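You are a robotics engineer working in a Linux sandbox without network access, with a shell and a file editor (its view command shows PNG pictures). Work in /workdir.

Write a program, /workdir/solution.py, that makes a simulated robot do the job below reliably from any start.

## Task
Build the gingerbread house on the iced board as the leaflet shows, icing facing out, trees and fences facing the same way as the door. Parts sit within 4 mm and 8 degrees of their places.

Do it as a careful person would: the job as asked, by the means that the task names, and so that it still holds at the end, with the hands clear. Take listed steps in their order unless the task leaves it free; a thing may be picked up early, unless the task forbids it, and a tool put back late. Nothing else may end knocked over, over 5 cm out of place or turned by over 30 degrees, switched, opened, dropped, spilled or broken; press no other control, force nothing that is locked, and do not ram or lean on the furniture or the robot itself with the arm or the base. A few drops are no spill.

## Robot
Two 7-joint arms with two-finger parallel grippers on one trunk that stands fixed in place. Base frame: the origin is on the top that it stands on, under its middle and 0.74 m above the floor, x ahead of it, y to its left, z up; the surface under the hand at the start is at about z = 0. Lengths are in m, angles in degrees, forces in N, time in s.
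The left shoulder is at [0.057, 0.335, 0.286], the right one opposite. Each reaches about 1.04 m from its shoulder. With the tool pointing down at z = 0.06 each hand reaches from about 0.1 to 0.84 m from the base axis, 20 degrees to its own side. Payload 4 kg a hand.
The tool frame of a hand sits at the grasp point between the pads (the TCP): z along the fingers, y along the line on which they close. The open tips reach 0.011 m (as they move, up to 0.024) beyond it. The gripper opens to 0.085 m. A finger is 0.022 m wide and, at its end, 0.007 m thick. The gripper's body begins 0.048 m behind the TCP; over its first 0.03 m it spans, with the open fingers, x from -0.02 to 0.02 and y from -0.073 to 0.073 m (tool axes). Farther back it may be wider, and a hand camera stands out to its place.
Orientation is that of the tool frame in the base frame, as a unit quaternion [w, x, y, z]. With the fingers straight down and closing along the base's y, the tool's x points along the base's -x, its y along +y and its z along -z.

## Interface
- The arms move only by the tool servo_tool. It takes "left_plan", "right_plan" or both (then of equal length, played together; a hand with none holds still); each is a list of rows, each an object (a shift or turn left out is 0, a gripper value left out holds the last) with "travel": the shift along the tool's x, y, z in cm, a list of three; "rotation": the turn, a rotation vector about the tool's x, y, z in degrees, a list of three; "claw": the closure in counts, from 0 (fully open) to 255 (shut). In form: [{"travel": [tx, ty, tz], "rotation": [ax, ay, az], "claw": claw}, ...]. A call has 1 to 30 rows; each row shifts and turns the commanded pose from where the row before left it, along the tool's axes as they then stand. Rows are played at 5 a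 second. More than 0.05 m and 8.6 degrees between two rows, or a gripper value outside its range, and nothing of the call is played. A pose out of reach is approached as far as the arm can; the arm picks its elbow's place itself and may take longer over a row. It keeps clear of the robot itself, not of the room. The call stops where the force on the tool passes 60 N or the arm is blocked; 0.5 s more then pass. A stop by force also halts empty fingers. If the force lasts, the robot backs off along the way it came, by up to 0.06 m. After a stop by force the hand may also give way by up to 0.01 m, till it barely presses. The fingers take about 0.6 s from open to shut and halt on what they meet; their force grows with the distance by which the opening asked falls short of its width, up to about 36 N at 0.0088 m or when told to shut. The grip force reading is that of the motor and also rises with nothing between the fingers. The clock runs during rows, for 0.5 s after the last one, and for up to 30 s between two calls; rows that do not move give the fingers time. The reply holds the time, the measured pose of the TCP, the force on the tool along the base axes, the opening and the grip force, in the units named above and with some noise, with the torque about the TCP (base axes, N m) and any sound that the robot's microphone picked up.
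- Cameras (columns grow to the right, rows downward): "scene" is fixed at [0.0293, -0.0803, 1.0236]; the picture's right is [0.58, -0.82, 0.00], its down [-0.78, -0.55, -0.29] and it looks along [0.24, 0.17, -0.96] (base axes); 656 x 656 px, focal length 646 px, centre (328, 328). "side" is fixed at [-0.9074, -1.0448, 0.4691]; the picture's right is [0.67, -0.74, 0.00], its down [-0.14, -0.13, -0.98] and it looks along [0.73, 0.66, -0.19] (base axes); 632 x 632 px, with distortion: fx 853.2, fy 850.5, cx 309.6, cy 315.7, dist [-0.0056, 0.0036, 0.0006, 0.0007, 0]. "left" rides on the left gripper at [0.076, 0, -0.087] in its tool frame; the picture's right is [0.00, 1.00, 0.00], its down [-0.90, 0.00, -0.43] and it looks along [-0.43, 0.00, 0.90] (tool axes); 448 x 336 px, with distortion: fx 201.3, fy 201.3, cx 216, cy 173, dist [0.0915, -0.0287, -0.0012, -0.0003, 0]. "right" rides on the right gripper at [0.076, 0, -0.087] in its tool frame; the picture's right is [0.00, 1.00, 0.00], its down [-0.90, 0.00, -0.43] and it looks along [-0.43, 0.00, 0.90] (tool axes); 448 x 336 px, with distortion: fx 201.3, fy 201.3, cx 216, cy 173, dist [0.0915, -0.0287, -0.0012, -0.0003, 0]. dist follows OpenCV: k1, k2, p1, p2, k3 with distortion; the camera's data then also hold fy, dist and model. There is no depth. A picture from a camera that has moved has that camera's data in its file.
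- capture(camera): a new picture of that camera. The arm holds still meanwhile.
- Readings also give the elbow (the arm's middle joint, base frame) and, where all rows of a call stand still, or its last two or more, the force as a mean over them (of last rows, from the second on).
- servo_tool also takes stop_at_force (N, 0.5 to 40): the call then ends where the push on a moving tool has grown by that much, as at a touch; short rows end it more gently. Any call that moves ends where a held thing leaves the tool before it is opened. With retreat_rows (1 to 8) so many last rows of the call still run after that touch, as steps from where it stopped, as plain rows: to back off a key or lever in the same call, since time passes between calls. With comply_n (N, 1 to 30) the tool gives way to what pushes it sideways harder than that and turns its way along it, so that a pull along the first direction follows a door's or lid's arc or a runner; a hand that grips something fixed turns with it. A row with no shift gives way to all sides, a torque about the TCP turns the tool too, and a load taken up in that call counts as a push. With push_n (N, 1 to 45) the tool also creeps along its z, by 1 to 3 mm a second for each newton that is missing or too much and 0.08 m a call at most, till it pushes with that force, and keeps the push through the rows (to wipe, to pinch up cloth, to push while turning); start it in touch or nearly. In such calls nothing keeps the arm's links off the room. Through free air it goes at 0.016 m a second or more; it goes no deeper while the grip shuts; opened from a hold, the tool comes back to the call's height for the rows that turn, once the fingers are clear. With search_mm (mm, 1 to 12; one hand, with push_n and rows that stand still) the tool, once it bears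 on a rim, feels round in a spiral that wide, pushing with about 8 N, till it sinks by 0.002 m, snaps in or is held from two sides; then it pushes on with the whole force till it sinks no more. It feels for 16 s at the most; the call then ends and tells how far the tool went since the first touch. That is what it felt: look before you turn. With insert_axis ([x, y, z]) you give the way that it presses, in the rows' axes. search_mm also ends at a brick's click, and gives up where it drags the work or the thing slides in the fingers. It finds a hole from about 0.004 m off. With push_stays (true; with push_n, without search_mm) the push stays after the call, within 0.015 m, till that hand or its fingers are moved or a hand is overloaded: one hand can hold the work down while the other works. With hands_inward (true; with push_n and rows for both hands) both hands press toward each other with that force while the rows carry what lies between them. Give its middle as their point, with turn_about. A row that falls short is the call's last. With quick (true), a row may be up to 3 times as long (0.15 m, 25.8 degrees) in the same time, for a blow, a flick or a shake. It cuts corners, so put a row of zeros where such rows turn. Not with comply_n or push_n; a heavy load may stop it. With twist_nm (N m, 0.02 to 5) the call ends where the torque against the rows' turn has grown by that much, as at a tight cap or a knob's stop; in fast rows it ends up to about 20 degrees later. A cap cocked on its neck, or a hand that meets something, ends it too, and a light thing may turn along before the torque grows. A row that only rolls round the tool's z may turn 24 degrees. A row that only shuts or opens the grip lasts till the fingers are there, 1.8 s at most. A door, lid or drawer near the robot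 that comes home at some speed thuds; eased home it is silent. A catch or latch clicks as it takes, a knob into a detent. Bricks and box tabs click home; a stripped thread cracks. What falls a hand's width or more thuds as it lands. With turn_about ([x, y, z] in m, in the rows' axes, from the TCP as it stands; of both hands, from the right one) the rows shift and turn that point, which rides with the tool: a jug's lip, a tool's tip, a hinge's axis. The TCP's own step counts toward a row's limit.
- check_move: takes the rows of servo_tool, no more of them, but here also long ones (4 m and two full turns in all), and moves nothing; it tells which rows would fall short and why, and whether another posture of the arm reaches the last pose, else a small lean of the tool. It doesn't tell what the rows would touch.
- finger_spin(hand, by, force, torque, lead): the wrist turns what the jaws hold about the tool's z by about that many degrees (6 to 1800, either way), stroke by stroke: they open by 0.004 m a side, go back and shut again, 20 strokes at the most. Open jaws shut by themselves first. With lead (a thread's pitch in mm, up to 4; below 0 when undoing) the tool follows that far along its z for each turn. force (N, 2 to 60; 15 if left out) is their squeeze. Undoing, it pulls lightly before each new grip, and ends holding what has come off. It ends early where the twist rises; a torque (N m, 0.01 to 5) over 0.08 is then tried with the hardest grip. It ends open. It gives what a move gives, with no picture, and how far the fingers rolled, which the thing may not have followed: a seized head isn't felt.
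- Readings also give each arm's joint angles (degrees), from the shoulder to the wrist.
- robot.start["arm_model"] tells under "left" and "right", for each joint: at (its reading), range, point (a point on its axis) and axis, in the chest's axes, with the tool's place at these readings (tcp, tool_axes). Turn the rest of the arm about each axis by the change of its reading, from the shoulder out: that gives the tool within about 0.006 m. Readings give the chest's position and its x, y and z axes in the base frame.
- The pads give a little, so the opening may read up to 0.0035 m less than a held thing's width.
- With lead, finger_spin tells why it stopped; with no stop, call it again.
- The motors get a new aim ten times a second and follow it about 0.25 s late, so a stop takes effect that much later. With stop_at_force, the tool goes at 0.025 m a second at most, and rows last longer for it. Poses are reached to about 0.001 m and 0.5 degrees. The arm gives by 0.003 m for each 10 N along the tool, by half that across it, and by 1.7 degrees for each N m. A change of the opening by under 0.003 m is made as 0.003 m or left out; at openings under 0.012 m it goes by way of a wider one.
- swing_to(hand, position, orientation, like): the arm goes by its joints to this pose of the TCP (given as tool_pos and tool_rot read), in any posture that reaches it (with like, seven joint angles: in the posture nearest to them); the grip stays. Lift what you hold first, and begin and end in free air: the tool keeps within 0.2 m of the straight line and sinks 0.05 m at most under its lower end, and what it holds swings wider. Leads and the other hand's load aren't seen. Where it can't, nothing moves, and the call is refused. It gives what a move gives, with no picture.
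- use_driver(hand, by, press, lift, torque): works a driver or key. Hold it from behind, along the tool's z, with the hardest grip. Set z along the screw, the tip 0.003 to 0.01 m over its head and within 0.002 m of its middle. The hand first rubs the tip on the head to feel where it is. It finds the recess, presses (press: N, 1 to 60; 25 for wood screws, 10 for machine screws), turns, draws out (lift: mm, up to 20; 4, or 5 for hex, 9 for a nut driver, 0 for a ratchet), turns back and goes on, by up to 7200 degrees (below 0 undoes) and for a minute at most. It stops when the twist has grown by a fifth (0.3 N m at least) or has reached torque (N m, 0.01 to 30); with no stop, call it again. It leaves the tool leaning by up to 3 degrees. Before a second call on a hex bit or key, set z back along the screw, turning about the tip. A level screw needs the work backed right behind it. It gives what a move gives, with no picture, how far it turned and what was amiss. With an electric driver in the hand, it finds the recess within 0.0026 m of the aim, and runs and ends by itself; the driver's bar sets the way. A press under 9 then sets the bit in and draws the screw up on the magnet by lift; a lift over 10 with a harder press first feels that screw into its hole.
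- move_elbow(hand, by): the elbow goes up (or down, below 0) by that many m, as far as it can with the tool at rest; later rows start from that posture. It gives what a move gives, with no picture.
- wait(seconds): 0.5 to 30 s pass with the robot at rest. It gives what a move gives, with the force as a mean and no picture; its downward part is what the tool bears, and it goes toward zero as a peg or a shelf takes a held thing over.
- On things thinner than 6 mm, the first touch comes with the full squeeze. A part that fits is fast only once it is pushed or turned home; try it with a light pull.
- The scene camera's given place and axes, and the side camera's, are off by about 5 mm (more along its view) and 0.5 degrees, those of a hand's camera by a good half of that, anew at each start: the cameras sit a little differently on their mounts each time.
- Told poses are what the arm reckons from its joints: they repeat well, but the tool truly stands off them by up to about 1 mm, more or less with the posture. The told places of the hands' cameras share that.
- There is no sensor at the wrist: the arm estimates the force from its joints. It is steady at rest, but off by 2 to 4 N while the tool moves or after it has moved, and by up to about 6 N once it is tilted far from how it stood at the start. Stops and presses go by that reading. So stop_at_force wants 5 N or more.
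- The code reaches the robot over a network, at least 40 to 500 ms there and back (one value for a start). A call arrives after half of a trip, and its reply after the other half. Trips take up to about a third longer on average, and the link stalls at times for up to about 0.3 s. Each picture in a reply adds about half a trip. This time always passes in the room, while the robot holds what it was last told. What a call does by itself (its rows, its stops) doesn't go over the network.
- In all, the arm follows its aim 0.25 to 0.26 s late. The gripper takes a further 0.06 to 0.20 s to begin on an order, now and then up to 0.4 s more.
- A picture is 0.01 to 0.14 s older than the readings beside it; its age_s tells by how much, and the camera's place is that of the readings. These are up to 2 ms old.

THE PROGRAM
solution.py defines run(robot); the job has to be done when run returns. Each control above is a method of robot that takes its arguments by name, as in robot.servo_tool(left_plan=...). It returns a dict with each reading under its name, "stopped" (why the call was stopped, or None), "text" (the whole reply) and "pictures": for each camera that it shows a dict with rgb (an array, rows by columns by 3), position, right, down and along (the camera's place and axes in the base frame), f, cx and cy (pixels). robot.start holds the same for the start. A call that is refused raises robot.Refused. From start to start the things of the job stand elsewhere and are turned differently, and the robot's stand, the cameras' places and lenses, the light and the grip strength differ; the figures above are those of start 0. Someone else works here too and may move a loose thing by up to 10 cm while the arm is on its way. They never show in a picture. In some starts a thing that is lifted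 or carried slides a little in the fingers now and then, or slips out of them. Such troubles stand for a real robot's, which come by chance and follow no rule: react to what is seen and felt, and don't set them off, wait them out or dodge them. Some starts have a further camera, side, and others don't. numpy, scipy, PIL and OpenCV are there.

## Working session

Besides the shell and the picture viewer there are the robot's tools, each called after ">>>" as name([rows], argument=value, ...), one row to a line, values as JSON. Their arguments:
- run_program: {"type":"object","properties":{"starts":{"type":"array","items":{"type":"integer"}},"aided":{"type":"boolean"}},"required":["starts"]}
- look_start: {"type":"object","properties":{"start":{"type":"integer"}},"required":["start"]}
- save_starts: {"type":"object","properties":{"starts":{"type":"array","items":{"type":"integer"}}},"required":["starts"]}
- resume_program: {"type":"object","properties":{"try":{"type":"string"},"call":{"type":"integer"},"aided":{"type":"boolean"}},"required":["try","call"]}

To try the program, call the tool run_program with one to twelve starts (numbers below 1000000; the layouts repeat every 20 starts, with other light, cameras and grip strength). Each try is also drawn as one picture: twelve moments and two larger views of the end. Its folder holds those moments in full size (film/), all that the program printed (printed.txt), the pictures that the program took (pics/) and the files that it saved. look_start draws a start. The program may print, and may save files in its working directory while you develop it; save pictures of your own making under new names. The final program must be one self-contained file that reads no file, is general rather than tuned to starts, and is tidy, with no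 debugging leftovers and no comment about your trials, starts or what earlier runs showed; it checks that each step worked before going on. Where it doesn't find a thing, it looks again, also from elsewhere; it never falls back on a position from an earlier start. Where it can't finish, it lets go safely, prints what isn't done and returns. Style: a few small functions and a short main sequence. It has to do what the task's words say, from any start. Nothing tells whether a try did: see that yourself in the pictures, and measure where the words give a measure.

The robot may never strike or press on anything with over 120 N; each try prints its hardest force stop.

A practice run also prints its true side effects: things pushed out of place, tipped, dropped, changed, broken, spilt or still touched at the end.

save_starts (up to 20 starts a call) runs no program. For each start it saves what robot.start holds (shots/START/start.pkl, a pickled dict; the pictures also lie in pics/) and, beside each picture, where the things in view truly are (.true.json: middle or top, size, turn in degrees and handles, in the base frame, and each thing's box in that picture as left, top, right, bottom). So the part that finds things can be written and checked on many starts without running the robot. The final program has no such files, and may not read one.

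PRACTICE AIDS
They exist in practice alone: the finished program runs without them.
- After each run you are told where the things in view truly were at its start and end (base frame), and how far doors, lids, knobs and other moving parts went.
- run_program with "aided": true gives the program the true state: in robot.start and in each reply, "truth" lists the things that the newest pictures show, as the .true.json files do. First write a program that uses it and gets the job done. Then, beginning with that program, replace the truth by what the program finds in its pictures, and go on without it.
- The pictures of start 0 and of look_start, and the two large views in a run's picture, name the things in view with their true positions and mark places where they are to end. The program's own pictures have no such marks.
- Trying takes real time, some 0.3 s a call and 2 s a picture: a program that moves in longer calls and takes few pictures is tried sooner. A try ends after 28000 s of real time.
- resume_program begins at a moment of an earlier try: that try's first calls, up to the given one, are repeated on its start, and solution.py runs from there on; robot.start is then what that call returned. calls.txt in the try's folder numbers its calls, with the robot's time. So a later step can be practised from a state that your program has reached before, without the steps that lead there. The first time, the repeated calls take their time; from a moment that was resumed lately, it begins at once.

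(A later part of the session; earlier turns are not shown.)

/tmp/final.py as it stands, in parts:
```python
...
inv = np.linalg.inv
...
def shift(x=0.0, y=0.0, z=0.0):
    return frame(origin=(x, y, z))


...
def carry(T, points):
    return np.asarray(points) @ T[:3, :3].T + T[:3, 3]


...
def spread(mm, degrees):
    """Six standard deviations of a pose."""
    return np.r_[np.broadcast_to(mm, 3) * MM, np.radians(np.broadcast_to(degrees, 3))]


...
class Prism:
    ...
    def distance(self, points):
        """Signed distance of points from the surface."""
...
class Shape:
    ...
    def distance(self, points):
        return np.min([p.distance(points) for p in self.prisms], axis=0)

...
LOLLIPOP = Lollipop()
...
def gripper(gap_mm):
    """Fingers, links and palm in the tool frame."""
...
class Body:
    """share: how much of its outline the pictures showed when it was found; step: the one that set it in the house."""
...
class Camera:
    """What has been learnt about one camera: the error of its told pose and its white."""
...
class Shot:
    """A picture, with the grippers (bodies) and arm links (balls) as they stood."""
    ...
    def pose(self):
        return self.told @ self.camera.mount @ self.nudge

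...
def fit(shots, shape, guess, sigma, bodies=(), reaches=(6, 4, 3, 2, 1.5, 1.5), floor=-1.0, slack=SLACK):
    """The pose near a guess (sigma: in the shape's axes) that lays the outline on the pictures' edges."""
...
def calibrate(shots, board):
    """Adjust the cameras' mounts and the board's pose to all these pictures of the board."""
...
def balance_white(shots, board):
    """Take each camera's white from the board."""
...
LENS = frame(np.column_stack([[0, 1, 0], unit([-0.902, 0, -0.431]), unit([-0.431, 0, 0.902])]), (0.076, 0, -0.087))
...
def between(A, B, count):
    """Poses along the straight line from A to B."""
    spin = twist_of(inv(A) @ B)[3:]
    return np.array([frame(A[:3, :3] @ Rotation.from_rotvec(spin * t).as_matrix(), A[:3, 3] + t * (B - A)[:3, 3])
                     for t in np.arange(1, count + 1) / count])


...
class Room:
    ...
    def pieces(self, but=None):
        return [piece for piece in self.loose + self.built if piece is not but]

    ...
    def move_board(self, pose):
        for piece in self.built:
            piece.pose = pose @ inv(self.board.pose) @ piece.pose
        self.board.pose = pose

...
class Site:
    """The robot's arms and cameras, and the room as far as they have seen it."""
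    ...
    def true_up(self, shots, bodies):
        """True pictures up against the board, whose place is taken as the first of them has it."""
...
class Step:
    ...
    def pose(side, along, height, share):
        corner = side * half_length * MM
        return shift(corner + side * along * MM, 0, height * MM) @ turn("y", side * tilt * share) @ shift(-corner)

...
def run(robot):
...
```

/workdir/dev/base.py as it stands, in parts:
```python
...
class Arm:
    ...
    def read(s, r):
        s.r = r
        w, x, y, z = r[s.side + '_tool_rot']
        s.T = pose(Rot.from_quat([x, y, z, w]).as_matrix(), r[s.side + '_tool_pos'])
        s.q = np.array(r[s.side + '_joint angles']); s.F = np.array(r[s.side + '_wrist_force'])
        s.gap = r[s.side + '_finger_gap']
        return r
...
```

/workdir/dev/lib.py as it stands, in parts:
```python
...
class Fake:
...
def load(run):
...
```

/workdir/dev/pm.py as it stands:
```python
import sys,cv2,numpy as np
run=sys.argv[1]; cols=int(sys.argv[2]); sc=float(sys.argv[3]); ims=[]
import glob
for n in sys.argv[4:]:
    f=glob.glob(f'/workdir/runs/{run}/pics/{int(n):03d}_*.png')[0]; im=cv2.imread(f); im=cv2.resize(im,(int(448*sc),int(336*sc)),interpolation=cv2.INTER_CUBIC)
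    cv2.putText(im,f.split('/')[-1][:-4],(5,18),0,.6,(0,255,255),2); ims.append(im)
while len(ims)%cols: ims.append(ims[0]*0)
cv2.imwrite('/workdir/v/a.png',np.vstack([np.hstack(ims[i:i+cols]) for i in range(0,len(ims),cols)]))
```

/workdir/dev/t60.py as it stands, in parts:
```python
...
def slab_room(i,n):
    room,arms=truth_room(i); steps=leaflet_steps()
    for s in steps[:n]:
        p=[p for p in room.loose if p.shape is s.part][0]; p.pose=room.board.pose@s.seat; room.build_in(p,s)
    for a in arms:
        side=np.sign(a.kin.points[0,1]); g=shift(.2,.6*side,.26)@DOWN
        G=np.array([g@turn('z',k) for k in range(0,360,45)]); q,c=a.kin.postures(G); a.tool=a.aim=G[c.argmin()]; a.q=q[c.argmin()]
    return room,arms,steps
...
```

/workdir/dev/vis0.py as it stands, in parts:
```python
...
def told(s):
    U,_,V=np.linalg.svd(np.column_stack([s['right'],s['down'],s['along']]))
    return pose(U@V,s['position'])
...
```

```bash
cd /workdir/dev; cat t60.py; cat p2_see.py
```

```text
exec(open('tl.py').read().split("if __name__")[0])
def slab_room(i,n):
    room,arms=truth_room(i); steps=leaflet_steps()
    for s in steps[:n]:
        p=[p for p in room.loose if p.shape is s.part][0]; p.pose=room.board.pose@s.seat; room.build_in(p,s)
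    for a in arms:
        side=np.sign(a.kin.points[0,1]); g=shift(.2,.6*side,.26)@DOWN
        G=np.array([g@turn('z',k) for k in range(0,360,45)]); q,c=a.kin.postures(G); a.tool=a.aim=G[c.argmin()]; a.q=q[c.argmin()]
    return room,arms,steps
if __name__=='__main__':
    room,arms,steps=slab_room(1,4)
    sl=sorted([p for p in room.loose if p.shape is SLAB],key=lambda p:p.pose[1,3]); print([show(p.pose) for p in sl],show(room.board.pose))
    s=sl[0]; s.pose[:2,3]=.125,.008
    for G,w,c in []:
        out=[]
        for arm in arms:
            q,st=arm.kin.postures(G[None])
            if not np.isfinite(st[0]): out.append('unreach'); continue
            balls=arm.outline([G],q,opening(w,.016))
            out.append('%.0f/%.0f/%.0f/%.0f'%(1000*distance_from(room.pieces(s),balls,False),1000*distance_from([room.board],balls),1000*distance_from(room.fixed,balls,False),1000*arm.off_itself([G],q)))
        print('%.0f'%(w*1000),'tilt %.0f'%tilt_of(G),G[:3,2].round(2),G[:3,0].round(1),out)
    _w=work_out;_c=can_carry; stat={}
    def work_out(p,pc):
        r=_w(p,pc); stat[('w',r)]=stat.get(('w',r),0)+1; return r
    def can_carry(p,pc):
        r=_c(p,pc); stat[('c',r)]=stat.get(('c',r),0)+1; return r
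    for st in steps[4:6]: print(st.name,[next(plans(arms,st,p),None) is not None for p in sl],stat)
    t=time.time(); print([c for c,_ in islice(detours(arms,steps[4],s),1)],stat,time.time()-t)


# ---------------------------------------------------------------- pictures

SPHERE = unit(np.indices((3, 3, 3)).reshape(3, -1).T - 1)


def ramp(value, zero, one):
    return np.clip((value - zero) / (one - zero), 0, 1)


class Camera:
    """What has been learnt about one camera: the error of its told pose and its white."""

    def __init__(self, doubt):
        self.mount, self.doubt, self.white = np.eye(4), doubt, np.ones(3)


class Shot:
    """A picture, with the grippers (bodies) and arm links (balls) as they stood."""

    def __init__(self, data, camera, hands, balls):
        u, _, v = np.linalg.svd(np.column_stack([data["right"], data["down"], data["along"]]))
        self.told, self.camera, self.hands, self.balls = frame(u @ v, data["position"]), camera, hands, balls
        self.rgb = data["rgb"].astype(np.float32)
        self.focal = np.array([data["f"], data.get("fy", data["f"])])
        self.centre = np.array([data["cx"], data["cy"]])
        self.dist = data.get("dist", np.zeros(5))
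        self.nudge, self.maps = np.eye(4), {}

    @property
    def pose(self):
        return self.told @ self.camera.mount @ self.nudge

    def pixels(self, points, T=np.eye(4)):
        q = carry(inv(self.pose) @ T, points)
        x, y = np.moveaxis((q[..., :2] / q[..., 2:].clip(1e-3)).clip(-1.7, 1.7), -1, 0)
        k1, k2, p1, p2, k3 = self.dist
        r = x * x + y * y
        s = r.clip(max=2.5)
        g = 1 + s * (k1 + s * (k2 + s * k3))
        bent = np.stack([x * g + 2 * p1 * x * y + p2 * (r + 2 * x * x), y * g + p1 * (r + 2 * y * y) + 2 * p2 * x * y], -1)
        return bent * self.focal + self.centre

    def covered(self, bodies, margin=3):
        """Mask of the pixels that these bodies or the robot may cover."""
        mask = np.zeros(self.rgb.shape[:2], np.uint8)
        for body in list(bodies) + self.hands:
            for prism in body.shape.prisms:
                if carry(inv(self.pose) @ body.pose, prism.corners)[..., 2].max() > 0:
                    near, far = np.round(self.pixels(prism.corners, body.pose)).astype(np.int32)
                    sides = np.stack([near, np.roll(near, 1, 0), np.roll(far, 1, 0), far], 1)
                    for face in (near, far, *sides):
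                        cv2.fillPoly(mask, [face], 1)
        depth = carry(inv(self.pose), self.balls[:, :3])[:, 2]
        for ball in self.balls[depth > self.balls[:, 3]]:
            cv2.fillConvexPoly(mask, cv2.convexHull(self.pixels(ball[:3] + ball[3] * SPHERE).astype(np.int32)), 1)
        mask[:2], mask[-2:], mask[:, :2], mask[:, -2:] = 1, 1, 1, 1
        return cv2.dilate(mask, np.ones((2 * margin + 1,) * 2, np.uint8))

    def hiding(self, shape, T, bodies):
        """Per pixel: 1 where a shape's outline may be hidden or mistaken, 2 where a wall's icing may be hidden too."""
        eye = self.pose[:3, 3]
        reach = norm(carry(T, shape.skin) - eye, axis=1).max()
        alike = ("red", "green") if shape is LOLLIPOP else (shape.colour,)
        mask = self.covered([b for b in bodies if b.shape.colour in alike or norm(b.middle - eye) < reach])
        return mask + self.covered([b for b in bodies if carry(inv(T), b.middle)[1] < 0], 2) if shape is WALL else mask

    def likeness(self, colour):
        """How much each pixel looks like a colour, 0 to 1."""
        if not self.maps:
            rgb = cv2.GaussianBlur(self.rgb, (0, 0), 0.6) / self.camera.white.astype(np.float32)
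            r, g, b = np.log(rgb + 5).transpose(2, 0, 1)
            u, v = r - g, b - g
            self.maps = {
                "brown": ramp(u, 0.27, 0.42) * ramp(u + v, 0.48, 0.34) * ramp(u + v, -0.3, -0.12),
                "red": ramp(u, 0.32, 0.5) * ramp(u + 1.5 * v, 0.08, 0.26),
                "green": ramp(u, -0.08, -0.28) * ramp(v, -0.1, -0.3),
                "yellow": ramp(u + v, -0.35, -0.6) * ramp(u, -0.05, 0.08),
                "white": rgb.min(2) / np.percentile(rgb.min(2), 98),
                "wood": ramp(u, 0.04, 0.09) * ramp(u, 0.36, 0.28) * ramp(v, -0.03, -0.08) * ramp(v, -0.5, -0.4),
            }
        return self.maps[colour]

    def bare(self):
        """How much each pixel looks like the bare table."""
        r, g, b = np.log(cv2.GaussianBlur(self.rgb, (0, 0), 1.2) + 5).transpose(2, 0, 1)
        wood = (self.likeness("wood") > 0.9) & (self.likeness("white") < 0.6) & (self.covered([]) == 0)
        if wood.sum() < 500:
            return self.likeness("wood").astype(np.float32)
        off = np.hypot(r - g - np.median((r - g)[wood]), b - g - np.median((b - g)[wood]))
        return (ramp(off, 0.075, 0.05) * (g < np.median(g[wood]) + 0.45)).astype(np.float32)

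    def filled(self, colour):
        """The likeness with the thin lines of icing closed."""
        image = self.likeness(colour).astype(np.float32)
        if colour in ("brown", "green", "red"):
            return cv2.morphologyEx(image, cv2.MORPH_CLOSE, np.ones((5, 5), np.uint8))
        return image.clip(max=1)


def sample(image, pixels, order=1):
    return map_coordinates(image, np.moveaxis(pixels[..., ::-1], -1, 0), order=order, mode="nearest")


def find_edges(shot, colour, pixels, normals, reach):
    """Where each normal leaves the colour, in pixels from its start, and whether it clearly does."""
    steps = np.arange(-reach - 2.5, reach + 2.6, 0.5)
    line = pixels[:, None] + steps[:, None] * normals[:, None]
    if colour == "any":
        profile = np.stack([np.log(sample(shot.rgb[..., c], line) + 5) for c in range(3)], -1)
    else:
        profile = sample(shot.likeness(colour), line)
    three = (profile[:, :-2] + profile[:, 1:-1] + profile[:, 2:]) / 3
    fall, sharp, steps = three[:, :-6] - three[:, 6:], profile[:, 3:-5] - profile[:, 5:-3], steps[4:-4]
    if colour == "any":
        fall, sharp = np.sqrt(norm(fall, axis=2)), np.sqrt(norm(sharp, axis=2))
    best = np.argmax((fall + 0.5 * sharp) * (1 - 0.3 * abs(steps) / reach), axis=1)
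    clear = fall[np.arange(len(best)), best] > (0.15 if colour == "white" else 0.4)
    offset = steps[best]
    for _ in range(2):
        line = pixels[:, None] + (offset[:, None] + np.linspace(-2, 2, 9))[..., None] * normals[:, None]
        rgb = np.stack([sample(shot.rgb[..., c], line) for c in range(3)], -1)
        contrast = rgb[:, 0] - rgb[:, -1]
        share = ((rgb - rgb[:, -1:]) * contrast[:, None]).sum(2) / ((contrast ** 2).sum(1)[:, None] + 1)
        offset = offset + (share[:, 1:-1].sum(1) / 2 - 1.75).clip(-0.8, 0.8)
    return offset, clear


def find_icing(shot, pixels, normals, reach):
    """Where each normal crosses a line of icing, in pixels from its start, and whether it clearly does."""
    steps = np.arange(-reach - 2, reach + 2.1, 0.5)
    profile = sample(shot.rgb[..., 2], pixels[:, None] + steps[:, None] * normals[:, None]) + 5
    windows = np.lib.stride_tricks.sliding_window_view(profile, 9, axis=1)
    ridge = np.log(windows[..., 3:6].mean(2) / windows[..., [0, -1]].max(2))
    rows, best = np.arange(len(pixels)), np.argmax(ridge * (1 - 0.3 * abs(steps[4:-4]) / reach), axis=1)
    mass = (windows[rows, best] - windows[rows, best][:, [0, -1]].max(1, keepdims=True)).clip(1e-3)
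    return steps[4:-4][best] + mass @ np.linspace(-2, 2, 9) / mass.sum(1), ridge[rows, best] > 0.25


def visible_rim(shot, shape, T, mask, floor):
    """Of the outline that nothing hides: pixels, normals, colours, how far a twist moves each along its normal, and
    how much each counts, which is little on an edge that is seen end on."""
    eye = carry(inv(T), shot.pose[:3, 3])
    points, out, along, colours = shape.rim(eye)
    pixels = shot.pixels(points, T)
    tangent = unit(shot.pixels(points + 1e-4 * along, T) - pixels)
    normals = tangent[:, ::-1] * [1, -1]
    normals *= np.sign(((shot.pixels(points + 1e-4 * out, T) - pixels) * normals).sum(1))[:, None]
    slope = np.stack([((shot.pixels(points + 1e-5 * e, T) - pixels) * normals).sum(1) for e in np.eye(3)], 1) / 1e-5
    worth = ramp(norm(np.cross(along, unit(points - eye)), axis=1), 0.1, 0.6)
    free = (sample(mask, pixels, 0) <= (colours == "icing")) & (carry(T, points)[:, 2] > floor)
    return pixels[free], normals[free], colours[free], np.c_[slope, np.cross(points, slope)][free], worth[free]


def equations(jacobian, colours, offset, weight):
    """Normal equations for a small motion, allowing for the whole outline looking a little swollen or shrunk."""
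    rows = np.c_[jacobian, colours != "icing", offset]
    sums = rows.T * weight @ rows
    sums -= np.outer(sums[6], sums[6]) / (sums[6, 6] + 0.4 ** -2)
    return sums[:6, :6], sums[:6, 7]


def measure(shot, shape, T, mask, reach, floor=-1.0):
    """Normal equations for moving the shape onto its edges, and counts of edges met and due."""
    pixels, normals, colours, jacobian, worth = visible_rim(shot, shape, T, mask, floor)
    offset, clear = np.zeros(len(pixels)), np.zeros(len(pixels), bool)
    for colour in set(colours):
        own = colours == colour
        lines = pixels[own], normals[own], reach
        offset[own], clear[own] = find_icing(shot, *lines) if colour == "icing" else find_edges(shot, colour, *lines)
    weight = worth * clear / (1 + (offset / (0.3 * reach)) ** 2) / (0.5 * reach) ** 2
    return *equations(jacobian, colours, offset, weight), worth[clear & (abs(offset) < 1.2)].sum(), worth.sum()


def loosened(hessian, gradient, shot, T, slack):
    """The same equations, allowing for the camera's pose being a little off in this shot."""
    to_shape = adjoint(inv(T) @ shot.pose)
    damp = inv(np.eye(6) + hessian @ to_shape @ np.diag(slack ** 2) @ to_shape.T)
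    return damp @ hessian, damp @ gradient


SLACK = spread(0.3, 0.06)


def prior_for(shape, sigma):
    to_centre = adjoint(shift(*-shape.middle))
    return to_centre.T @ np.diag(sigma ** -2.0) @ to_centre


@dataclass
class Match:
    """A fitted pose, with the numbers of outline points that meet an edge and that are in view."""
    pose: np.ndarray = None
    met: float = 0
    due: float = 0

    @property
    def share(self):
        return self.met / max(self.due, 12)

    @property
    def evidence(self):
        return self.met - 0.5 * (self.due - self.met)


def fit(shots, shape, guess, sigma, bodies=(), reaches=(6, 4, 3, 2, 1.5, 1.5), floor=-1.0, slack=SLACK):
    """The pose near a guess (sigma: in the shape's axes) that lays the outline on the pictures' edges."""
    masks = [shot.hiding(shape, guess, bodies) for shot in shots]
    T, prior = guess, prior_for(shape, sigma)
    for reach in reaches:
        hessian, gradient, met, due = prior.copy(), prior @ twist_of(inv(T) @ guess), 0, 0
        for shot, mask in zip(shots, masks):
            h, g, m, d = measure(shot, shape, T, mask, reach, floor)
            h, g = loosened(h, g, shot, T, slack)
            hessian, gradient, met, due = hessian + h, gradient + g, met + m, due + d
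        T = T @ motion(np.linalg.solve(hessian, gradient))
    return Match(T, met, due)


def best_fit(shots, shape, guesses, sigma, bodies=(), **options):
    """The best match from several first guesses."""
    fits = [fit(shots, shape, T, sigma, bodies, **options) for T in guesses]
    return max(fits, key=lambda found: found.evidence, default=Match())


def insight(shot, shape, T, room):
    """How much a picture would tell about the pose of a shape on the board, as a normal matrix."""
    *_, colours, jacobian, worth = visible_rim(shot, shape, T, shot.hiding(shape, T, room.pieces()), room.icing)
    return equations(jacobian, colours, np.zeros(len(colours)), worth)[0]


def face_colours(shot, piece, bodies):
    """Of the face that a flat piece shows: whether it is the -y one, whether it is iced, and whether it has a red door."""
    eye = carry(inv(piece.pose), shot.pose[:3, 3])
    points = piece.shape.filling(2 * MM, 2.4 * MM) * [1, 0, 1] + [0, np.sign(eye[1]) * 3.5 * MM, 0]
    pixels = shot.pixels(points, piece.pose)
    nearer = [b for b in bodies if carry(inv(piece.pose), b.middle)[1] * np.sign(eye[1]) > 0.01]
    free = (sample(shot.covered(nearer, 1), pixels, 0) == 0) & (points[:, 2] > piece.shape.sunk + 3 * MM)
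    door = free & (abs(points[:, 0]) < 8 * MM) & (abs(points[:, 2] - 31 * MM) < 9 * MM)
    icing = (sample(shot.likeness(piece.shape.colour), pixels[free]) < 0.6).sum() / max(free.sum(), 1)
    red = (sample(shot.likeness("red"), pixels[door]) > 0.5).sum() / max(door.sum(), 1)
    return eye[1] < 0, icing, red


def calibrate(shots, board):
    """Adjust the cameras' mounts and the board's pose to all these pictures of the board."""
    cameras = list(dict.fromkeys(shot.camera for shot in shots))
    masks, guess = [shot.covered([]) for shot in shots], board
    prior = np.concatenate([spread([20, 20, 0.7], [0.1, 0.1, 5])] + [c.doubt for c in cameras]) ** -2.0
    for reach in (9, 7, 5, 3, 2, 1.5, 1.5):
        drift = np.concatenate([twist_of(inv(board) @ guess)] + [-twist_of(c.mount) for c in cameras])
        hessian, gradient = np.diag(prior), prior * drift
        for shot, mask in zip(shots, masks):
            h, g = loosened(*measure(shot, BOARD, board, mask, reach)[:2], shot, board, SLACK)
            link, k = np.eye(6, len(prior)), 6 + 6 * cameras.index(shot.camera)
            link[:, k:k + 6] = -adjoint(inv(board) @ shot.pose)
            hessian, gradient = hessian + link.T @ h @ link, gradient + link.T @ g
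        steps = np.linalg.solve(hessian, gradient).reshape(-1, 6)
        board = board @ motion(steps[0])
        for camera, step in zip(cameras, steps[1:]):
            camera.mount = camera.mount @ motion(step)
    return board


def balance_white(shots, board):
    """Take each camera's white from the board."""
    for camera in {shot.camera for shot in shots}:
        colours = []
        for shot in (shot for shot in shots if shot.camera is camera):
            pixels = shot.pixels(BOARD.probes()[0], board)
            pixels = pixels[sample(shot.covered([]), pixels, 0) == 0]
            colours.append(np.column_stack([sample(shot.rgb[..., c], pixels) for c in range(3)]))
            shot.maps = {}
        colours = np.concatenate(colours)
        if len(colours) > 20:
            camera.white = np.median(colours, axis=0) / np.median(colours[:, 1])


CELL = 3 * MM
TABLE = np.stack(np.meshgrid(np.arange(-0.2, 0.85, CELL), np.arange(-0.8, 0.8, CELL), indexing="ij"), -1)


class Overlay:
    """Several pictures laid over each other on level planes above the table."""

    def __init__(self, shots, bodies=()):
        self.shots, self.layers = shots, {}
        self.clear = [1.0 - shot.covered(bodies, 1).astype(np.float32) for shot in shots]

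    def votes(self, images, z):
        """Per cell at this height: the sum of the images over the views that see it, and their number."""
        total, count = 0, 0
        coarse, cells = np.insert(TABLE[::4, ::4], 2, z, axis=-1), np.indices(TABLE.shape[:2], np.float32)[::-1] / 4
        for shot, image, clear in zip(self.shots, images, self.clear):
            pixels = cv2.remap(shot.pixels(coarse).astype(np.float32), *cells, cv2.INTER_LINEAR, borderMode=cv2.BORDER_REPLICATE)
            seen = cv2.remap(clear, pixels, None, cv2.INTER_NEAREST)
            total, count = total + seen * cv2.remap(image, pixels, None, cv2.INTER_LINEAR), count + seen
        return total, count

    def layer(self, colour, z):
        key = colour, round(z / 0.006) * 0.006
        if key not in self.layers:
            total, count = self.votes([shot.filled(colour) for shot in self.shots], key[1])
            self.layers[key] = (total / count.clip(min(1.5, len(self.shots)))) ** 2
        return self.layers[key]

    def whiteness(self, points):
        """The share of these points' sightings in which they look white."""
        white = [sample(shot.likeness("white"), shot.pixels(points))[sample(clear, shot.pixels(points), 0) > 0]
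                 for shot, clear in zip(self.shots, self.clear)]
        return ramp(np.concatenate(white), 0.4, 0.6).sum() / max(sum(map(len, white)), 1)

    def clutter(self):
        """Points up to a hand's height at which most of the views do not see the bare table."""
        images, points, standing = [shot.bare() for shot in self.shots], [], True
        for z in np.arange(0.006, 0.11, 0.012):
            total, count = self.votes(images, z)
            standing = standing & (total < 0.4 * count)
            solid = cv2.morphologyEx(standing.astype(np.uint8), cv2.MORPH_OPEN, np.ones((4, 4), np.uint8))[::2, ::2] > 0
            points.append(np.insert(TABLE[::2, ::2][solid], 2, z, 1))
        return np.concatenate(points)

    def search(self, shape, rest, count, floor=0.0, angles=np.arange(0, 360, 5), where=True):
        """The likeliest poses of a shape that lies as in rest, at any place and heading."""
        inside, outside, colours = shape.probes()
        centre = carry(rest, shape.middle) * [1, 1, 0]
        inside, outside = carry(rest, inside) - centre, carry(rest, outside) - centre
        keep = inside[:, 2] > floor
        inside, outside, colours = inside[keep], outside[keep], colours[keep]
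        core = np.argmin(norm(inside[:, :2], axis=1) + (colours != shape.colour))
        near = np.ones((2 * int(norm(inside[core, :2]) / CELL) + 1,) * 2, np.uint8)
        likely = (cv2.dilate(self.layer(colours[core], inside[core, 2]), near) > 0.3) & where
        likely[:50], likely[-40:], likely[:, :50], likely[:, -50:] = 0, 0, 0, 0
        if likely.sum() > 12000:
            likely[::2], likely[:, ::2] = 0, 0
        cells = np.flatnonzero(likely)
        turns, score = np.array([turn("z", a)[:2, :3] for a in angles]), np.zeros((len(angles), len(cells)), np.float32)
        for points, weight in ((inside, 1.0), (outside, -1.0)):
            for point, colour in zip(points, colours):
                offsets = np.round(turns @ point / CELL).astype(int) @ [TABLE.shape[1], 1]
                score += weight / len(points) * self.layer(colour, max(point[2], 0)).take(cells + offsets[:, None], mode="clip")
        places, found = TABLE.reshape(-1, 2)[cells], []
        while len(found) < count and score.size and score.max() > 0.05:
            a, c = np.unravel_index(score.argmax(), score.shape)
            found.append(shift(*places[c]) @ turn("z", angles[a]) @ shift(*-centre) @ rest)
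            period = 360 if shape in (BOARD, LOLLIPOP) else 180
            alike = abs((angles - angles[a] + period / 2) % period - period / 2) < 25
            score[np.ix_(alike, norm(places - places[c], axis=1) < 0.02)] = 0
            score[:, norm(places - places[c], axis=1) < 0.05] *= 0.8 if shape is LOLLIPOP else 1
        return found
```

```bash
cd /workdir/dev; cat > t156.py <<'E'
exec(open('t60.py').read().split('\nif __name__')[0])
from PIL import Image
def study(run):
    i=int(run.split('start')[1])%20
    room,arms,steps=slab_room(i,10); lol=room.built[-1]
    cam={k:Camera(spread(3,.4)) for k in ('left','right')}
    fs=sorted(glob.glob(f'/workdir/runs/{run}/pics/*.png'),key=lambda f:int(f.split('/')[-1].split('_')[0])); num={int(f.split('/')[-1].split('_')[0]):f for f in fs}
    def shots(ns,gap=85):
        out=[]
        for n in ns:
            f=num[n]; tag=f[:-4].split('_')[-1]; d=json.load(open(f[:-3]+'json')); d['rgb']=np.array(Image.open(f))[...,:3]
            s=Shot(d,cam[tag],[],np.zeros((0,4))); s.hands=[Body(gripper(gap),s.told@inv(LENS))]; out.append(s)
        return out
    k=[j for j,f in enumerate(fs) if 'scene' in f][2]
    N=sorted(num); S=shots([int(f.split('/')[-1][:3]) for f in fs[k+1:k+15] if 'scene' not in f])
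    b=calibrate(S,room.board.pose); balance_white(S,b); room.move_board(b)
    site=Site(Fake(i)); site.room=room
    global say; say=lambda *a:None
    pairs=[(n,n+1) for n in N if n+1 in num and 'scene' not in num[n]+num[n+1]][-14:]
    line=[]
    for ns in pairs+[tuple(N[-3:])]:
        S=shots(ns,30 if len(ns)==2 else 85)
        try: site.true_up(S,room.pieces())
        except Trouble: line.append('%d:-'%ns[0]); continue
        seat=room.board.pose@steps[9].seat
        m=fit(S,LOLLIPOP,seat,spread(2,3),room.pieces(lol),floor=room.icing); o=inv(seat)@m.pose
        d=(carry(o,LOLLIPOP.ball)-LOLLIPOP.ball)*1000
        line.append('%d:%.0f,%.0f'%(ns[0],d[0],d[1]) if m.met>12 else '%d:?'%ns[0])
    print(run[-3:],' '.join(line),flush=True)
for r in sys.argv[1:]: study(r.split('/')[-1])
E
(python t156.py ../runs/06[0-3]_start14? > /tmp/a.txt 2>&1 &  python t156.py ../runs/06[0-3]_start15[0-689] ../runs/06[0-2]_start121 > /tmp/b.txt 2>&1; wait); cat /tmp/a.txt /tmp/b.txt
```

```text
147 658:-0,-0 665:0,-0 668:0,0 672:-0,-0 705:0,0 708:0,-1 715:0,-1 718:-0,0 722:-0,0 759:0,-0 762:0,-0 769:0,-0 772:1,-0 776:0,-0 783:0,-0
148 580:1,1 587:-1,0 590:-1,-0 594:-1,-0 681:? 684:? 691:? 694:? 698:? 729:-0,1 732:-0,1 736:-1,0 739:-1,0 743:-0,0 752:-0,0
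149 574:0,1 581:0,1 584:-0,-1 588:-0,-0 614:? 617:? 624:? 627:? 631:? 659:0,-1 662:0,-1 668:-0,-0 671:-1,-0 675:-1,-0 685:0,-0
150 662:-0,0 669:-0,-0 672:-0,-1 676:-1,-1 708:-1,-0 711:-1,-0 718:-0,0 721:-0,-0 725:-0,-0 762:-1,-0 765:-0,-1 769:-0,-1 772:-0,-1 776:-0,-2 785:-0,-0
151 663:0,1 670:0,0 673:1,1 677:0,0 709:0,-0 712:-0,-0 719:-0,0 722:-0,0 726:-0,0 761:-1,-1 764:? 771:? 774:? 778:? 785:-0,0
152 640:-0,-0 647:-2,-1 650:-0,-0 654:-0,0 680:? 683:? 690:? 693:? 697:? 727:-0,-0 730:-0,-0 737:-0,0 740:-1,-0 744:-0,-0 752:-0,0
153 595:0,-1 602:-0,-0 605:-0,0 609:-0,0 636:? 639:? 646:? 649:? 653:? 678:0,-0 681:-0,0 689:0,-0 692:0,-0 696:0,-0 702:0,0
154 616:-1,1 623:-1,-1 626:-0,-1 630:-1,-0 663:-0,0 666:-1,0 670:-0,0 673:-0,0 677:-0,0 717:? 720:? 727:? 730:? 734:? 741:-1,0
155 710:0,-0 717:0,-0 720:-0,-0 724:0,1 755:0,1 758:-0,0 766:-0,1 769:-0,1 773:-0,1 810:-0,-1 813:0,-1 820:0,-1 823:-0,-1 827:-1,1 836:4,4
156 569:0,-0 576:0,-0 579:0,-0 583:-0,-0 612:0,-1 615:0,-0 622:0,-0 625:0,-0 629:0,-0 664:0,0 667:0,-0 674:-0,-1 677:-0,-1 681:-0,-1 690:0,0
158 557:-0,-0 564:1,1 567:0,0 572:-1,-1 603:-1,-0 606:-1,-0 613:-0,0 617:-1,0 621:-1,0 655:-1,-0 658:0,0 665:? 668:? 672:-1,-0 682:0,-1
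159 612:-1,-1 619:-0,0 622:-1,0 626:-1,0 660:-0,1 663:-1,1 667:-1,1 670:-1,1 675:-1,1 711:-1,0 714:-1,-0 718:-1,-0 721:-1,-0 725:-1,-0 732:-0,0
Traceback (most recent call last):
  File "/workdir/dev/t156.py", line 30, in <module>
    for r in sys.argv[1:]: study(r.split('/')[-1])
                           ~~~~~^^^^^^^^^^^^^^^^^^
  File "/workdir/dev/t156.py", line 14, in study
    k=[j for j,f in enumerate(fs) if 'scene' in f][2]
      ~~~~~~~~~~~~~~~~~~~~~~~~~~~~~~~~~~~~~~~~~~~~^^^
IndexError: list index out of range
```

```bash
cd /workdir/dev; head -5 /tmp/a.txt; ls -d ../runs/06*; (python t156.py ../runs/062_start14[0-3] > /tmp/a.txt 2>&1 &  python t156.py ../runs/062_start14[4-6] ../runs/062_start121 > /tmp/b.txt 2>&1; wait); cat /tmp/a.txt /tmp/b.txt | cut -c1-250
```

```text
147 658:-0,-0 665:0,-0 668:0,0 672:-0,-0 705:0,0 708:0,-1 715:0,-1 718:-0,0 722:-0,0 759:0,-0 762:0,-0 769:0,-0 772:1,-0 776:0,-0 783:0,-0
148 580:1,1 587:-1,0 590:-1,-0 594:-1,-0 681:? 684:? 691:? 694:? 698:? 729:-0,1 732:-0,1 736:-1,0 739:-1,0 743:-0,0 752:-0,0
149 574:0,1 581:0,1 584:-0,-1 588:-0,-0 614:? 617:? 624:? 627:? 631:? 659:0,-1 662:0,-1 668:-0,-0 671:-1,-0 675:-1,-0 685:0,-0
../runs/061_start121
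../runs/062_start147
../runs/062_start148
../runs/062_start149
../runs/062_start150
../runs/062_start151
../runs/062_start152
../runs/062_start153
../runs/062_start154
../runs/063_start155
../runs/063_start156
../runs/063_start157
../runs/063_start158
../runs/063_start159
../runs/064_start157
../runs/065_start157
../runs/066_start157
../runs/067_start157
../runs/068_start155
../runs/069_start155
Traceback (most recent call last):
  File "/workdir/dev/t156.py", line 30, in <module>
    for r in sys.argv[1:]: study(r.split('/')[-1])
                           ~~~~~^^^^^^^^^^^^^^^^^^
  File "/workdir/dev/t156.py", line 4, in study
    i=int(run.split('start')[1])%20
      ~~~^^^^^^^^^^^^^^^^^^^^^^^
ValueError: invalid literal for int() with base 10: '14[0-3]'
Traceback (most recent call last):
  File "/workdir/dev/t156.py", line 30, in <module>
    for r in sys.argv[1:]: study(r.split('/')[-1])
                           ~~~~~^^^^^^^^^^^^^^^^^^
  File "/workdir/dev/t156.py", line 4, in study
    i=int(run.split('start')[1])%20
      ~~~^^^^^^^^^^^^^^^^^^^^^^^
ValueError: invalid literal for int() with base 10: '14[4-6]'
```

```bash
cd /workdir/dev; ls ../runs | tail -45 | tr '\n' ' '; (python t156.py ../runs/059_start14[0-3] > /tmp/a.txt 2>&1 &  python t156.py ../runs/059_start14[4-6] ../runs/059_start121 > /tmp/b.txt 2>&1; wait); cat /tmp/a.txt /tmp/b.txt | cut -c1-250
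```

```text
052_start113 052_start115 052_start116 052_start117 052_start118 052_start119 054_start115 055_start116 056_start116 058_start115 058_start121 058_start123 058_start125 058_start127 058_start132 058_start134 058_start136 059_start121 059_start140 059_start141 059_start142 059_start143 059_start144 059_start145 059_start146 061_start121 062_start147 062_start148 062_start149 062_start150 062_start151 062_start152 062_start153 062_start154 063_start155 063_start156 063_start157 063_start158 063_start159 064_start157 065_start157 066_start157 067_start157 068_start155 069_start155 140 634:-1,0 641:-0,0 644:-1,-1 648:-0,-0 679:-0,1 682:-0,-0 688:-1,0 691:-0,0 695:-0,1 729:-1,-1 732:-0,-0 737:-0,-0 740:-0,-0 744:-1,-0 751:-0,0
141 578:-1,-1 586:-1,-1 589:1,0 593:1,0 627:2,1 630:2,1 635:-1,0 638:-1,0 642:-1,0 676:-1,-1 680:-0,-1 687:1,-1 690:0,-1 694:2,2 702:2,4
142 764:-0,0 772:0,-1 775:1,1 779:0,-1 814:-0,-0 817:-0,0 824:-0,0 827:-0,0 831:-0,1 869:? 872:? 879:? 882:? 886:? 895:0,0
143 631:-0,1 638:-1,1 641:-1,1 645:-1,1 680:-1,-0 683:? 687:-0,0 690:? 694:-2,2 726:? 729:0,1 736:1,1 739:1,1 743:-1,2 749:-1,2
144 615:-0,0 622:-0,-1 625:-0,0 629:0,-0 664:0,0 667:-0,0 672:-0,1 676:0,1 680:-0,0 715:1,-1 718:1,0 725:-1,-0 728:-0,-0 732:0,-1 740:0,-0
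145 640:-0,0 646:-0,1 649:-0,-0 653:-0,1 685:-0,1 688:-0,0 696:-1,1 699:-0,1 703:-0,1 734:-1,0 737:-1,1 744:-1,1 747:-1,1 751:-1,1 758:-0,1
146 580:-1,0 587:-1,-1 590:-1,-0 594:-0,-0 630:-0,0 633:-0,-1 640:-0,1 643:-0,1 647:-0,0 682:? 685:? 693:? 696:? 700:? 708:-0,-0
121 624:-0,-1 627:-0,0 631:-0,-0 666:0,0 669:0,1 676:1,0 679:0,0 683:0,0 720:-1,-0 723:-1,0 728:-1,0 732:-1,0 735:-1,0 739:0,3 748:1,4
```

```bash
cd /workdir/dev; python - <<'E'
s=open('t156.py').read()
i=s.index("    line=[]"); j=s.index("for r in sys.argv")
s=s[:i]+'''    B=room.board.pose; lol.pose=B@steps[9].seat; out=[]
    for ns in pairs[-2:]:
        S=shots(ns[:1]); out.append(S[0].told@inv(LENS))
    T=out[0]; side=num[pairs[-1][0]].split('_')[-1][:-4]
    def gap(T,g): return 1000*gripper(g).distance(carry(inv(T)@lol.pose,LOLLIPOP.ball)[None])[0]-11
    path=[gap(t,13) for t in between(out[0],out[1],6)]; lift=[gap(shift(z=z)@out[1],13) for z in (.01,.02,.04,.06)]
    o=inv(B)@T
    print(run[-3:],side,'tcp',(o[:3,3]*1000).round(),'z',o[:3,2].round(2),'x',o[:3,0].round(1),'shut %.1f open %.1f'%(gap(T,7),gap(T,13)),np.round(path),np.round(lift),'ball in tool',(1000*carry(inv(T)@lol.pose,LOLLIPOP.ball)).round(),flush=True)
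'''+s[j:]
open('t157.py','w').write(s)
E
(python t157.py ../runs/059_start* ../runs/063_start15[5689] > /tmp/a.txt 2>&1 &  python t157.py ../runs/062_start* > /tmp/b.txt 2>&1; wait); cat /tmp/a.txt /tmp/b.txt | cut -c1-250
```

```text
121 left tcp [ 34. -94.  32.] z [ 0.36  0.   -0.93] x [ 0.9 -0.   0.4] shut 2.9 open 1.7 [ 7. 12. 12. 13. 13. 13.] [16. 21. 33. 50.] ball in tool [ -3. -42. -15.]
140 left tcp [ 50. -94.  34.] z [ 0.17  0.   -0.99] x [1.  0.  0.2] shut 5.7 open 4.7 [ 9. 14. 15. 15. 15. 15.] [18. 24. 37. 54.] ball in tool [-22. -42. -14.]
141 left tcp [ 34. -93.  35.] z [ 0.32 -0.   -0.95] x [ 0.9 -0.   0.3] shut 4.8 open 4.0 [ 9. 11. 11. 11. 11. 11.] [14. 19. 32. 49.] ball in tool [ -5. -41. -12.]
142 left tcp [ 61. -95.  36.] z [ 0.28  0.   -0.96] x [ 1.  -0.   0.3] shut 9.5 open 8.6 [12. 16. 19. 21. 21. 21.] [25. 31. 44. 60.] ball in tool [-31. -43. -19.]
143 right tcp [ 22. -59.  58.] z [ 0.22  0.36 -0.91] x [-0.5 -0.8 -0.4] shut -7.7 open -4.7 [-5. -5. -2.  2.  7. 12.] [21. 29. 48. 67.] ball in tool [-2. -0. 15.]
144 left tcp [ 49. -93.  35.] z [ 0.15 -0.01 -0.99] x [ 1.  -0.   0.1] shut 5.8 open 5.0 [10. 14. 14. 14. 14. 14.] [17. 23. 36. 53.] ball in tool [-21. -41. -13.]
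145 left tcp [ 49. -94.  34.] z [ 0.18  0.   -0.98] x [1.  0.  0.2] shut 4.8 open 3.7 [ 9. 14. 14. 15. 15. 15.] [18. 24. 37. 54.] ball in tool [-21. -42. -15.]
146 left tcp [ 61. -93.  35.] z [ 0.16  0.   -0.99] x [1.  0.  0.2] shut 12.2 open 11.6 [14. 16. 19. 20. 20. 20.] [23. 28. 41. 57.] ball in tool [-33. -41. -15.]
155 left tcp [ 37. -94.  35.] z [ 0.29 -0.   -0.96] x [ 1.  -0.   0.3] shut 4.5 open 3.5 [ 9. 12. 12. 12. 12. 12.] [15. 20. 33. 50.] ball in tool [ -7. -42. -13.]
156 right tcp [ 49. -94.  34.] z [ 0.17  0.   -0.99] x [-1.  -0.  -0.2] shut 4.7 open 3.7 [ 8. 13. 14. 14. 14. 14.] [16. 22. 35. 52.] ball in tool [ 21.  42. -15.]
158 right tcp [ 50. -93.  34.] z [ 0.15  0.   -0.99] x [1.  0.  0.1] shut 5.6 open 4.8 [ 9. 13. 14. 14. 14. 14.] [17. 23. 36. 52.] ball in tool [-22. -41. -14.]
159 left tcp [ 60. -93.  35.] z [ 0.29  0.   -0.96] x [ 1.  -0.   0.3] shut 7.6 open 6.9 [11. 13. 17. 18. 18. 18.] [22. 28. 42. 59.] ball in tool [-29. -41. -19.]
147 left tcp [ 62. -94.  34.] z [ 0.18  0.   -0.98] x [1.  0.  0.2] shut 12.4 open 11.7 [15. 17. 20. 22. 22. 22.] [26. 31. 43. 59.] ball in tool [-34. -42. -17.]
148 right tcp [ 64. -94.  34.] z [ 0.04 -0.   -1.  ] x [-1.  0. -0.] shut 18.2 open 16.9 [18. 21. 23. 25. 25. 25.] [27. 31. 41. 56.] ball in tool [ 38.  42. -12.]
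149 right tcp [ 50. -93.  34.] z [ 0.16 -0.   -0.99] x [ 1.  -0.   0.2] shut 5.1 open 4.3 [ 9. 13. 14. 14. 14. 14.] [17. 22. 35. 52.] ball in tool [-22. -41. -15.]
150 left tcp [ 48. -93.  34.] z [ 0.18 -0.   -0.98] x [-1.   0.  -0.2] shut 4.3 open 3.4 [ 8. 13. 14. 14. 14. 14.] [17. 23. 36. 53.] ball in tool [ 20.  41. -15.]
151 left tcp [ 53. -94.  36.] z [ 0.01  0.   -1.  ] x [1. 0. 0.] shut 12.1 open 11.3 [14. 17. 17. 17. 18. 18.] [19. 24. 36. 52.] ball in tool [-27. -43. -10.]
152 left tcp [ 41. -93.  34.] z [-0.09 -0.   -1.  ] x [ 1.  -0.  -0.1] shut 7.6 open 6.8 [12. 12. 12. 12. 13. 14.] [18. 24. 38. 55.] ball in tool [-16. -41. -10.]
153 right tcp [ 49. -94.  34.] z [ 0.17 -0.   -0.99] x [-1.  -0.  -0.2] shut 4.7 open 3.6 [ 8. 13. 15. 15. 16. 16.] [18. 24. 37. 53.] ball in tool [ 21.  42. -15.]
154 left tcp [ 49. -94.  36.] z [ 0.19 -0.   -0.98] x [1.  0.  0.2] shut 5.5 open 4.6 [ 9. 14. 14. 14. 14. 14.] [17. 23. 36. 53.] ball in tool [-21. -42. -14.]
```

```bash
cd /workdir/dev; cat tl.py; cat t61.py; cd /workdir/dev; python pm.py 063_start155 2 2 823 824 827 828
```

```text
exec(open('lib.py').read())
def built_room(i,n=9):
    room,arms=truth_room(i); steps=leaflet_steps()
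    for s in steps[:n]:
        p=[p for p in room.loose if p.shape is s.part][0]; p.pose=room.board.pose@s.seat; room.build_in(p,s)
    for a in arms:
        side=np.sign(a.kin.points[0,1]); g=shift(.2,.6*side,.26)@DOWN
        G=np.array([g@turn('z',k) for k in range(0,360,45)]); q,c=a.kin.postures(G); a.tool=a.aim=G[c.argmin()]; a.q=q[c.argmin()]
    return room,arms,steps,[p for p in room.loose if p.shape is LOLLIPOP][0]
def lay(room,x,y,a,z=0):
    rest=LOLLIPOP.rest
    return room.board.pose@shift(x*MM,y*MM,z*MM)@turn('z',a)@rest
if __name__=='__main__':
    room,arms,steps,lol=built_room(16)
    lol.pose=shift(z=.018)@truth_pose(dict(name='red lollipop',centre=[.313,-.088,.026],yaw=350))
    B=inv(room.board.pose); print('ball',carry(B@lol.pose,LOLLIPOP.ball)*1000,'tip',(B@lol.pose)[:3,3]*1000)
    t=time.time(); print(next(plans(arms,steps[9],lol),None) is not None,time.time()-t)
    for G,w,c in grasps(lol,LOLLIPOP.holds+LOLLIPOP.makeshifts,[]):
        out=[]
        for arm in arms:
            q,s=arm.kin.postures(G[None])
            if not np.isfinite(s[0]): out.append('unreach'); continue
            balls=arm.outline([G],q,opening(w,True))
            out.append('%.1f/%.1f/%.1f'%(1000*distance_from(room.pieces(lol),balls,False),1000*distance_from([room.board],balls),1000*min(distance_from(room.fixed,balls),arm.off_itself([G],q))))
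        print('%.0f'%(w*1000),'tilt %.0f'%tilt_of(G),(B@G)[:3,2].round(2),out)
    t=time.time(); print([c for c,_ in islice(detours(arms,steps[9],lol),3)],time.time()-t)
exec(open('t60.py').read().split('\nif __name__')[0])
import signal
class TO(Exception): pass
def h(*a): raise TO
signal.signal(signal.SIGALRM,h)
def valid(room,p,m=.003):
    pts=np.insert(carry(p.pose,np.r_[p.shape.skin,p.shape.filling(.004)]),3,0,1)
    return distance_from(room.bodies(p),pts,False)>m and room.off_clutter(pts).min()>m-.008
def tight(room,p):
    pts=np.insert(carry(p.pose,p.shape.skin),3,0,1)
    return min(distance_from(room.bodies(p),pts,False),room.off_clutter(pts).min()+.008)
def case(room,arms,step,p,limit=60):
    signal.alarm(limit)
    lists=room.loose,room.built; gaps=[a.gap for a in arms]
    try:
        if next(plans(arms,step,p),None) is not None: return 'direct'
        return 'aside' if next(detours(arms,step,p),None) else 'FAIL'
    except TO:
        room.loose,room.built=lists
        for a,g in zip(arms,gaps): a.gap=g
        return 'TIMEOUT'
    finally: signal.alarm(0)
if __name__=='__main__':
  for i in range(int(sys.argv[1]),20,2):
    rng=np.random.default_rng(i)
    for part,n in ((SLAB,4),(CHIMNEY,6),(LOLLIPOP,9)):
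        room,arms,steps=slab_room(i,n)
        for j,p in enumerate([p for p in room.loose if p.shape is part]):
            home=p.pose.copy(); k=0
            for _ in range(300):
                a=rng.uniform(0,2*np.pi); r=rng.uniform(.03,.1)
                p.pose=shift(r*np.cos(a),r*np.sin(a))@home
                if not valid(room,p) or tight(room,p)>.02: continue
                t=time.time(); res=case(room,arms,steps[n],p)
                print(i,part.name,j,res,'%.4f %.4f'%tuple(p.pose[:2,3]),'gap %.0f'%(1000*tight(room,p)),'%.0fs'%(time.time()-t),flush=True)
                k+=1
                if k>=5: break
            p.pose=home
```

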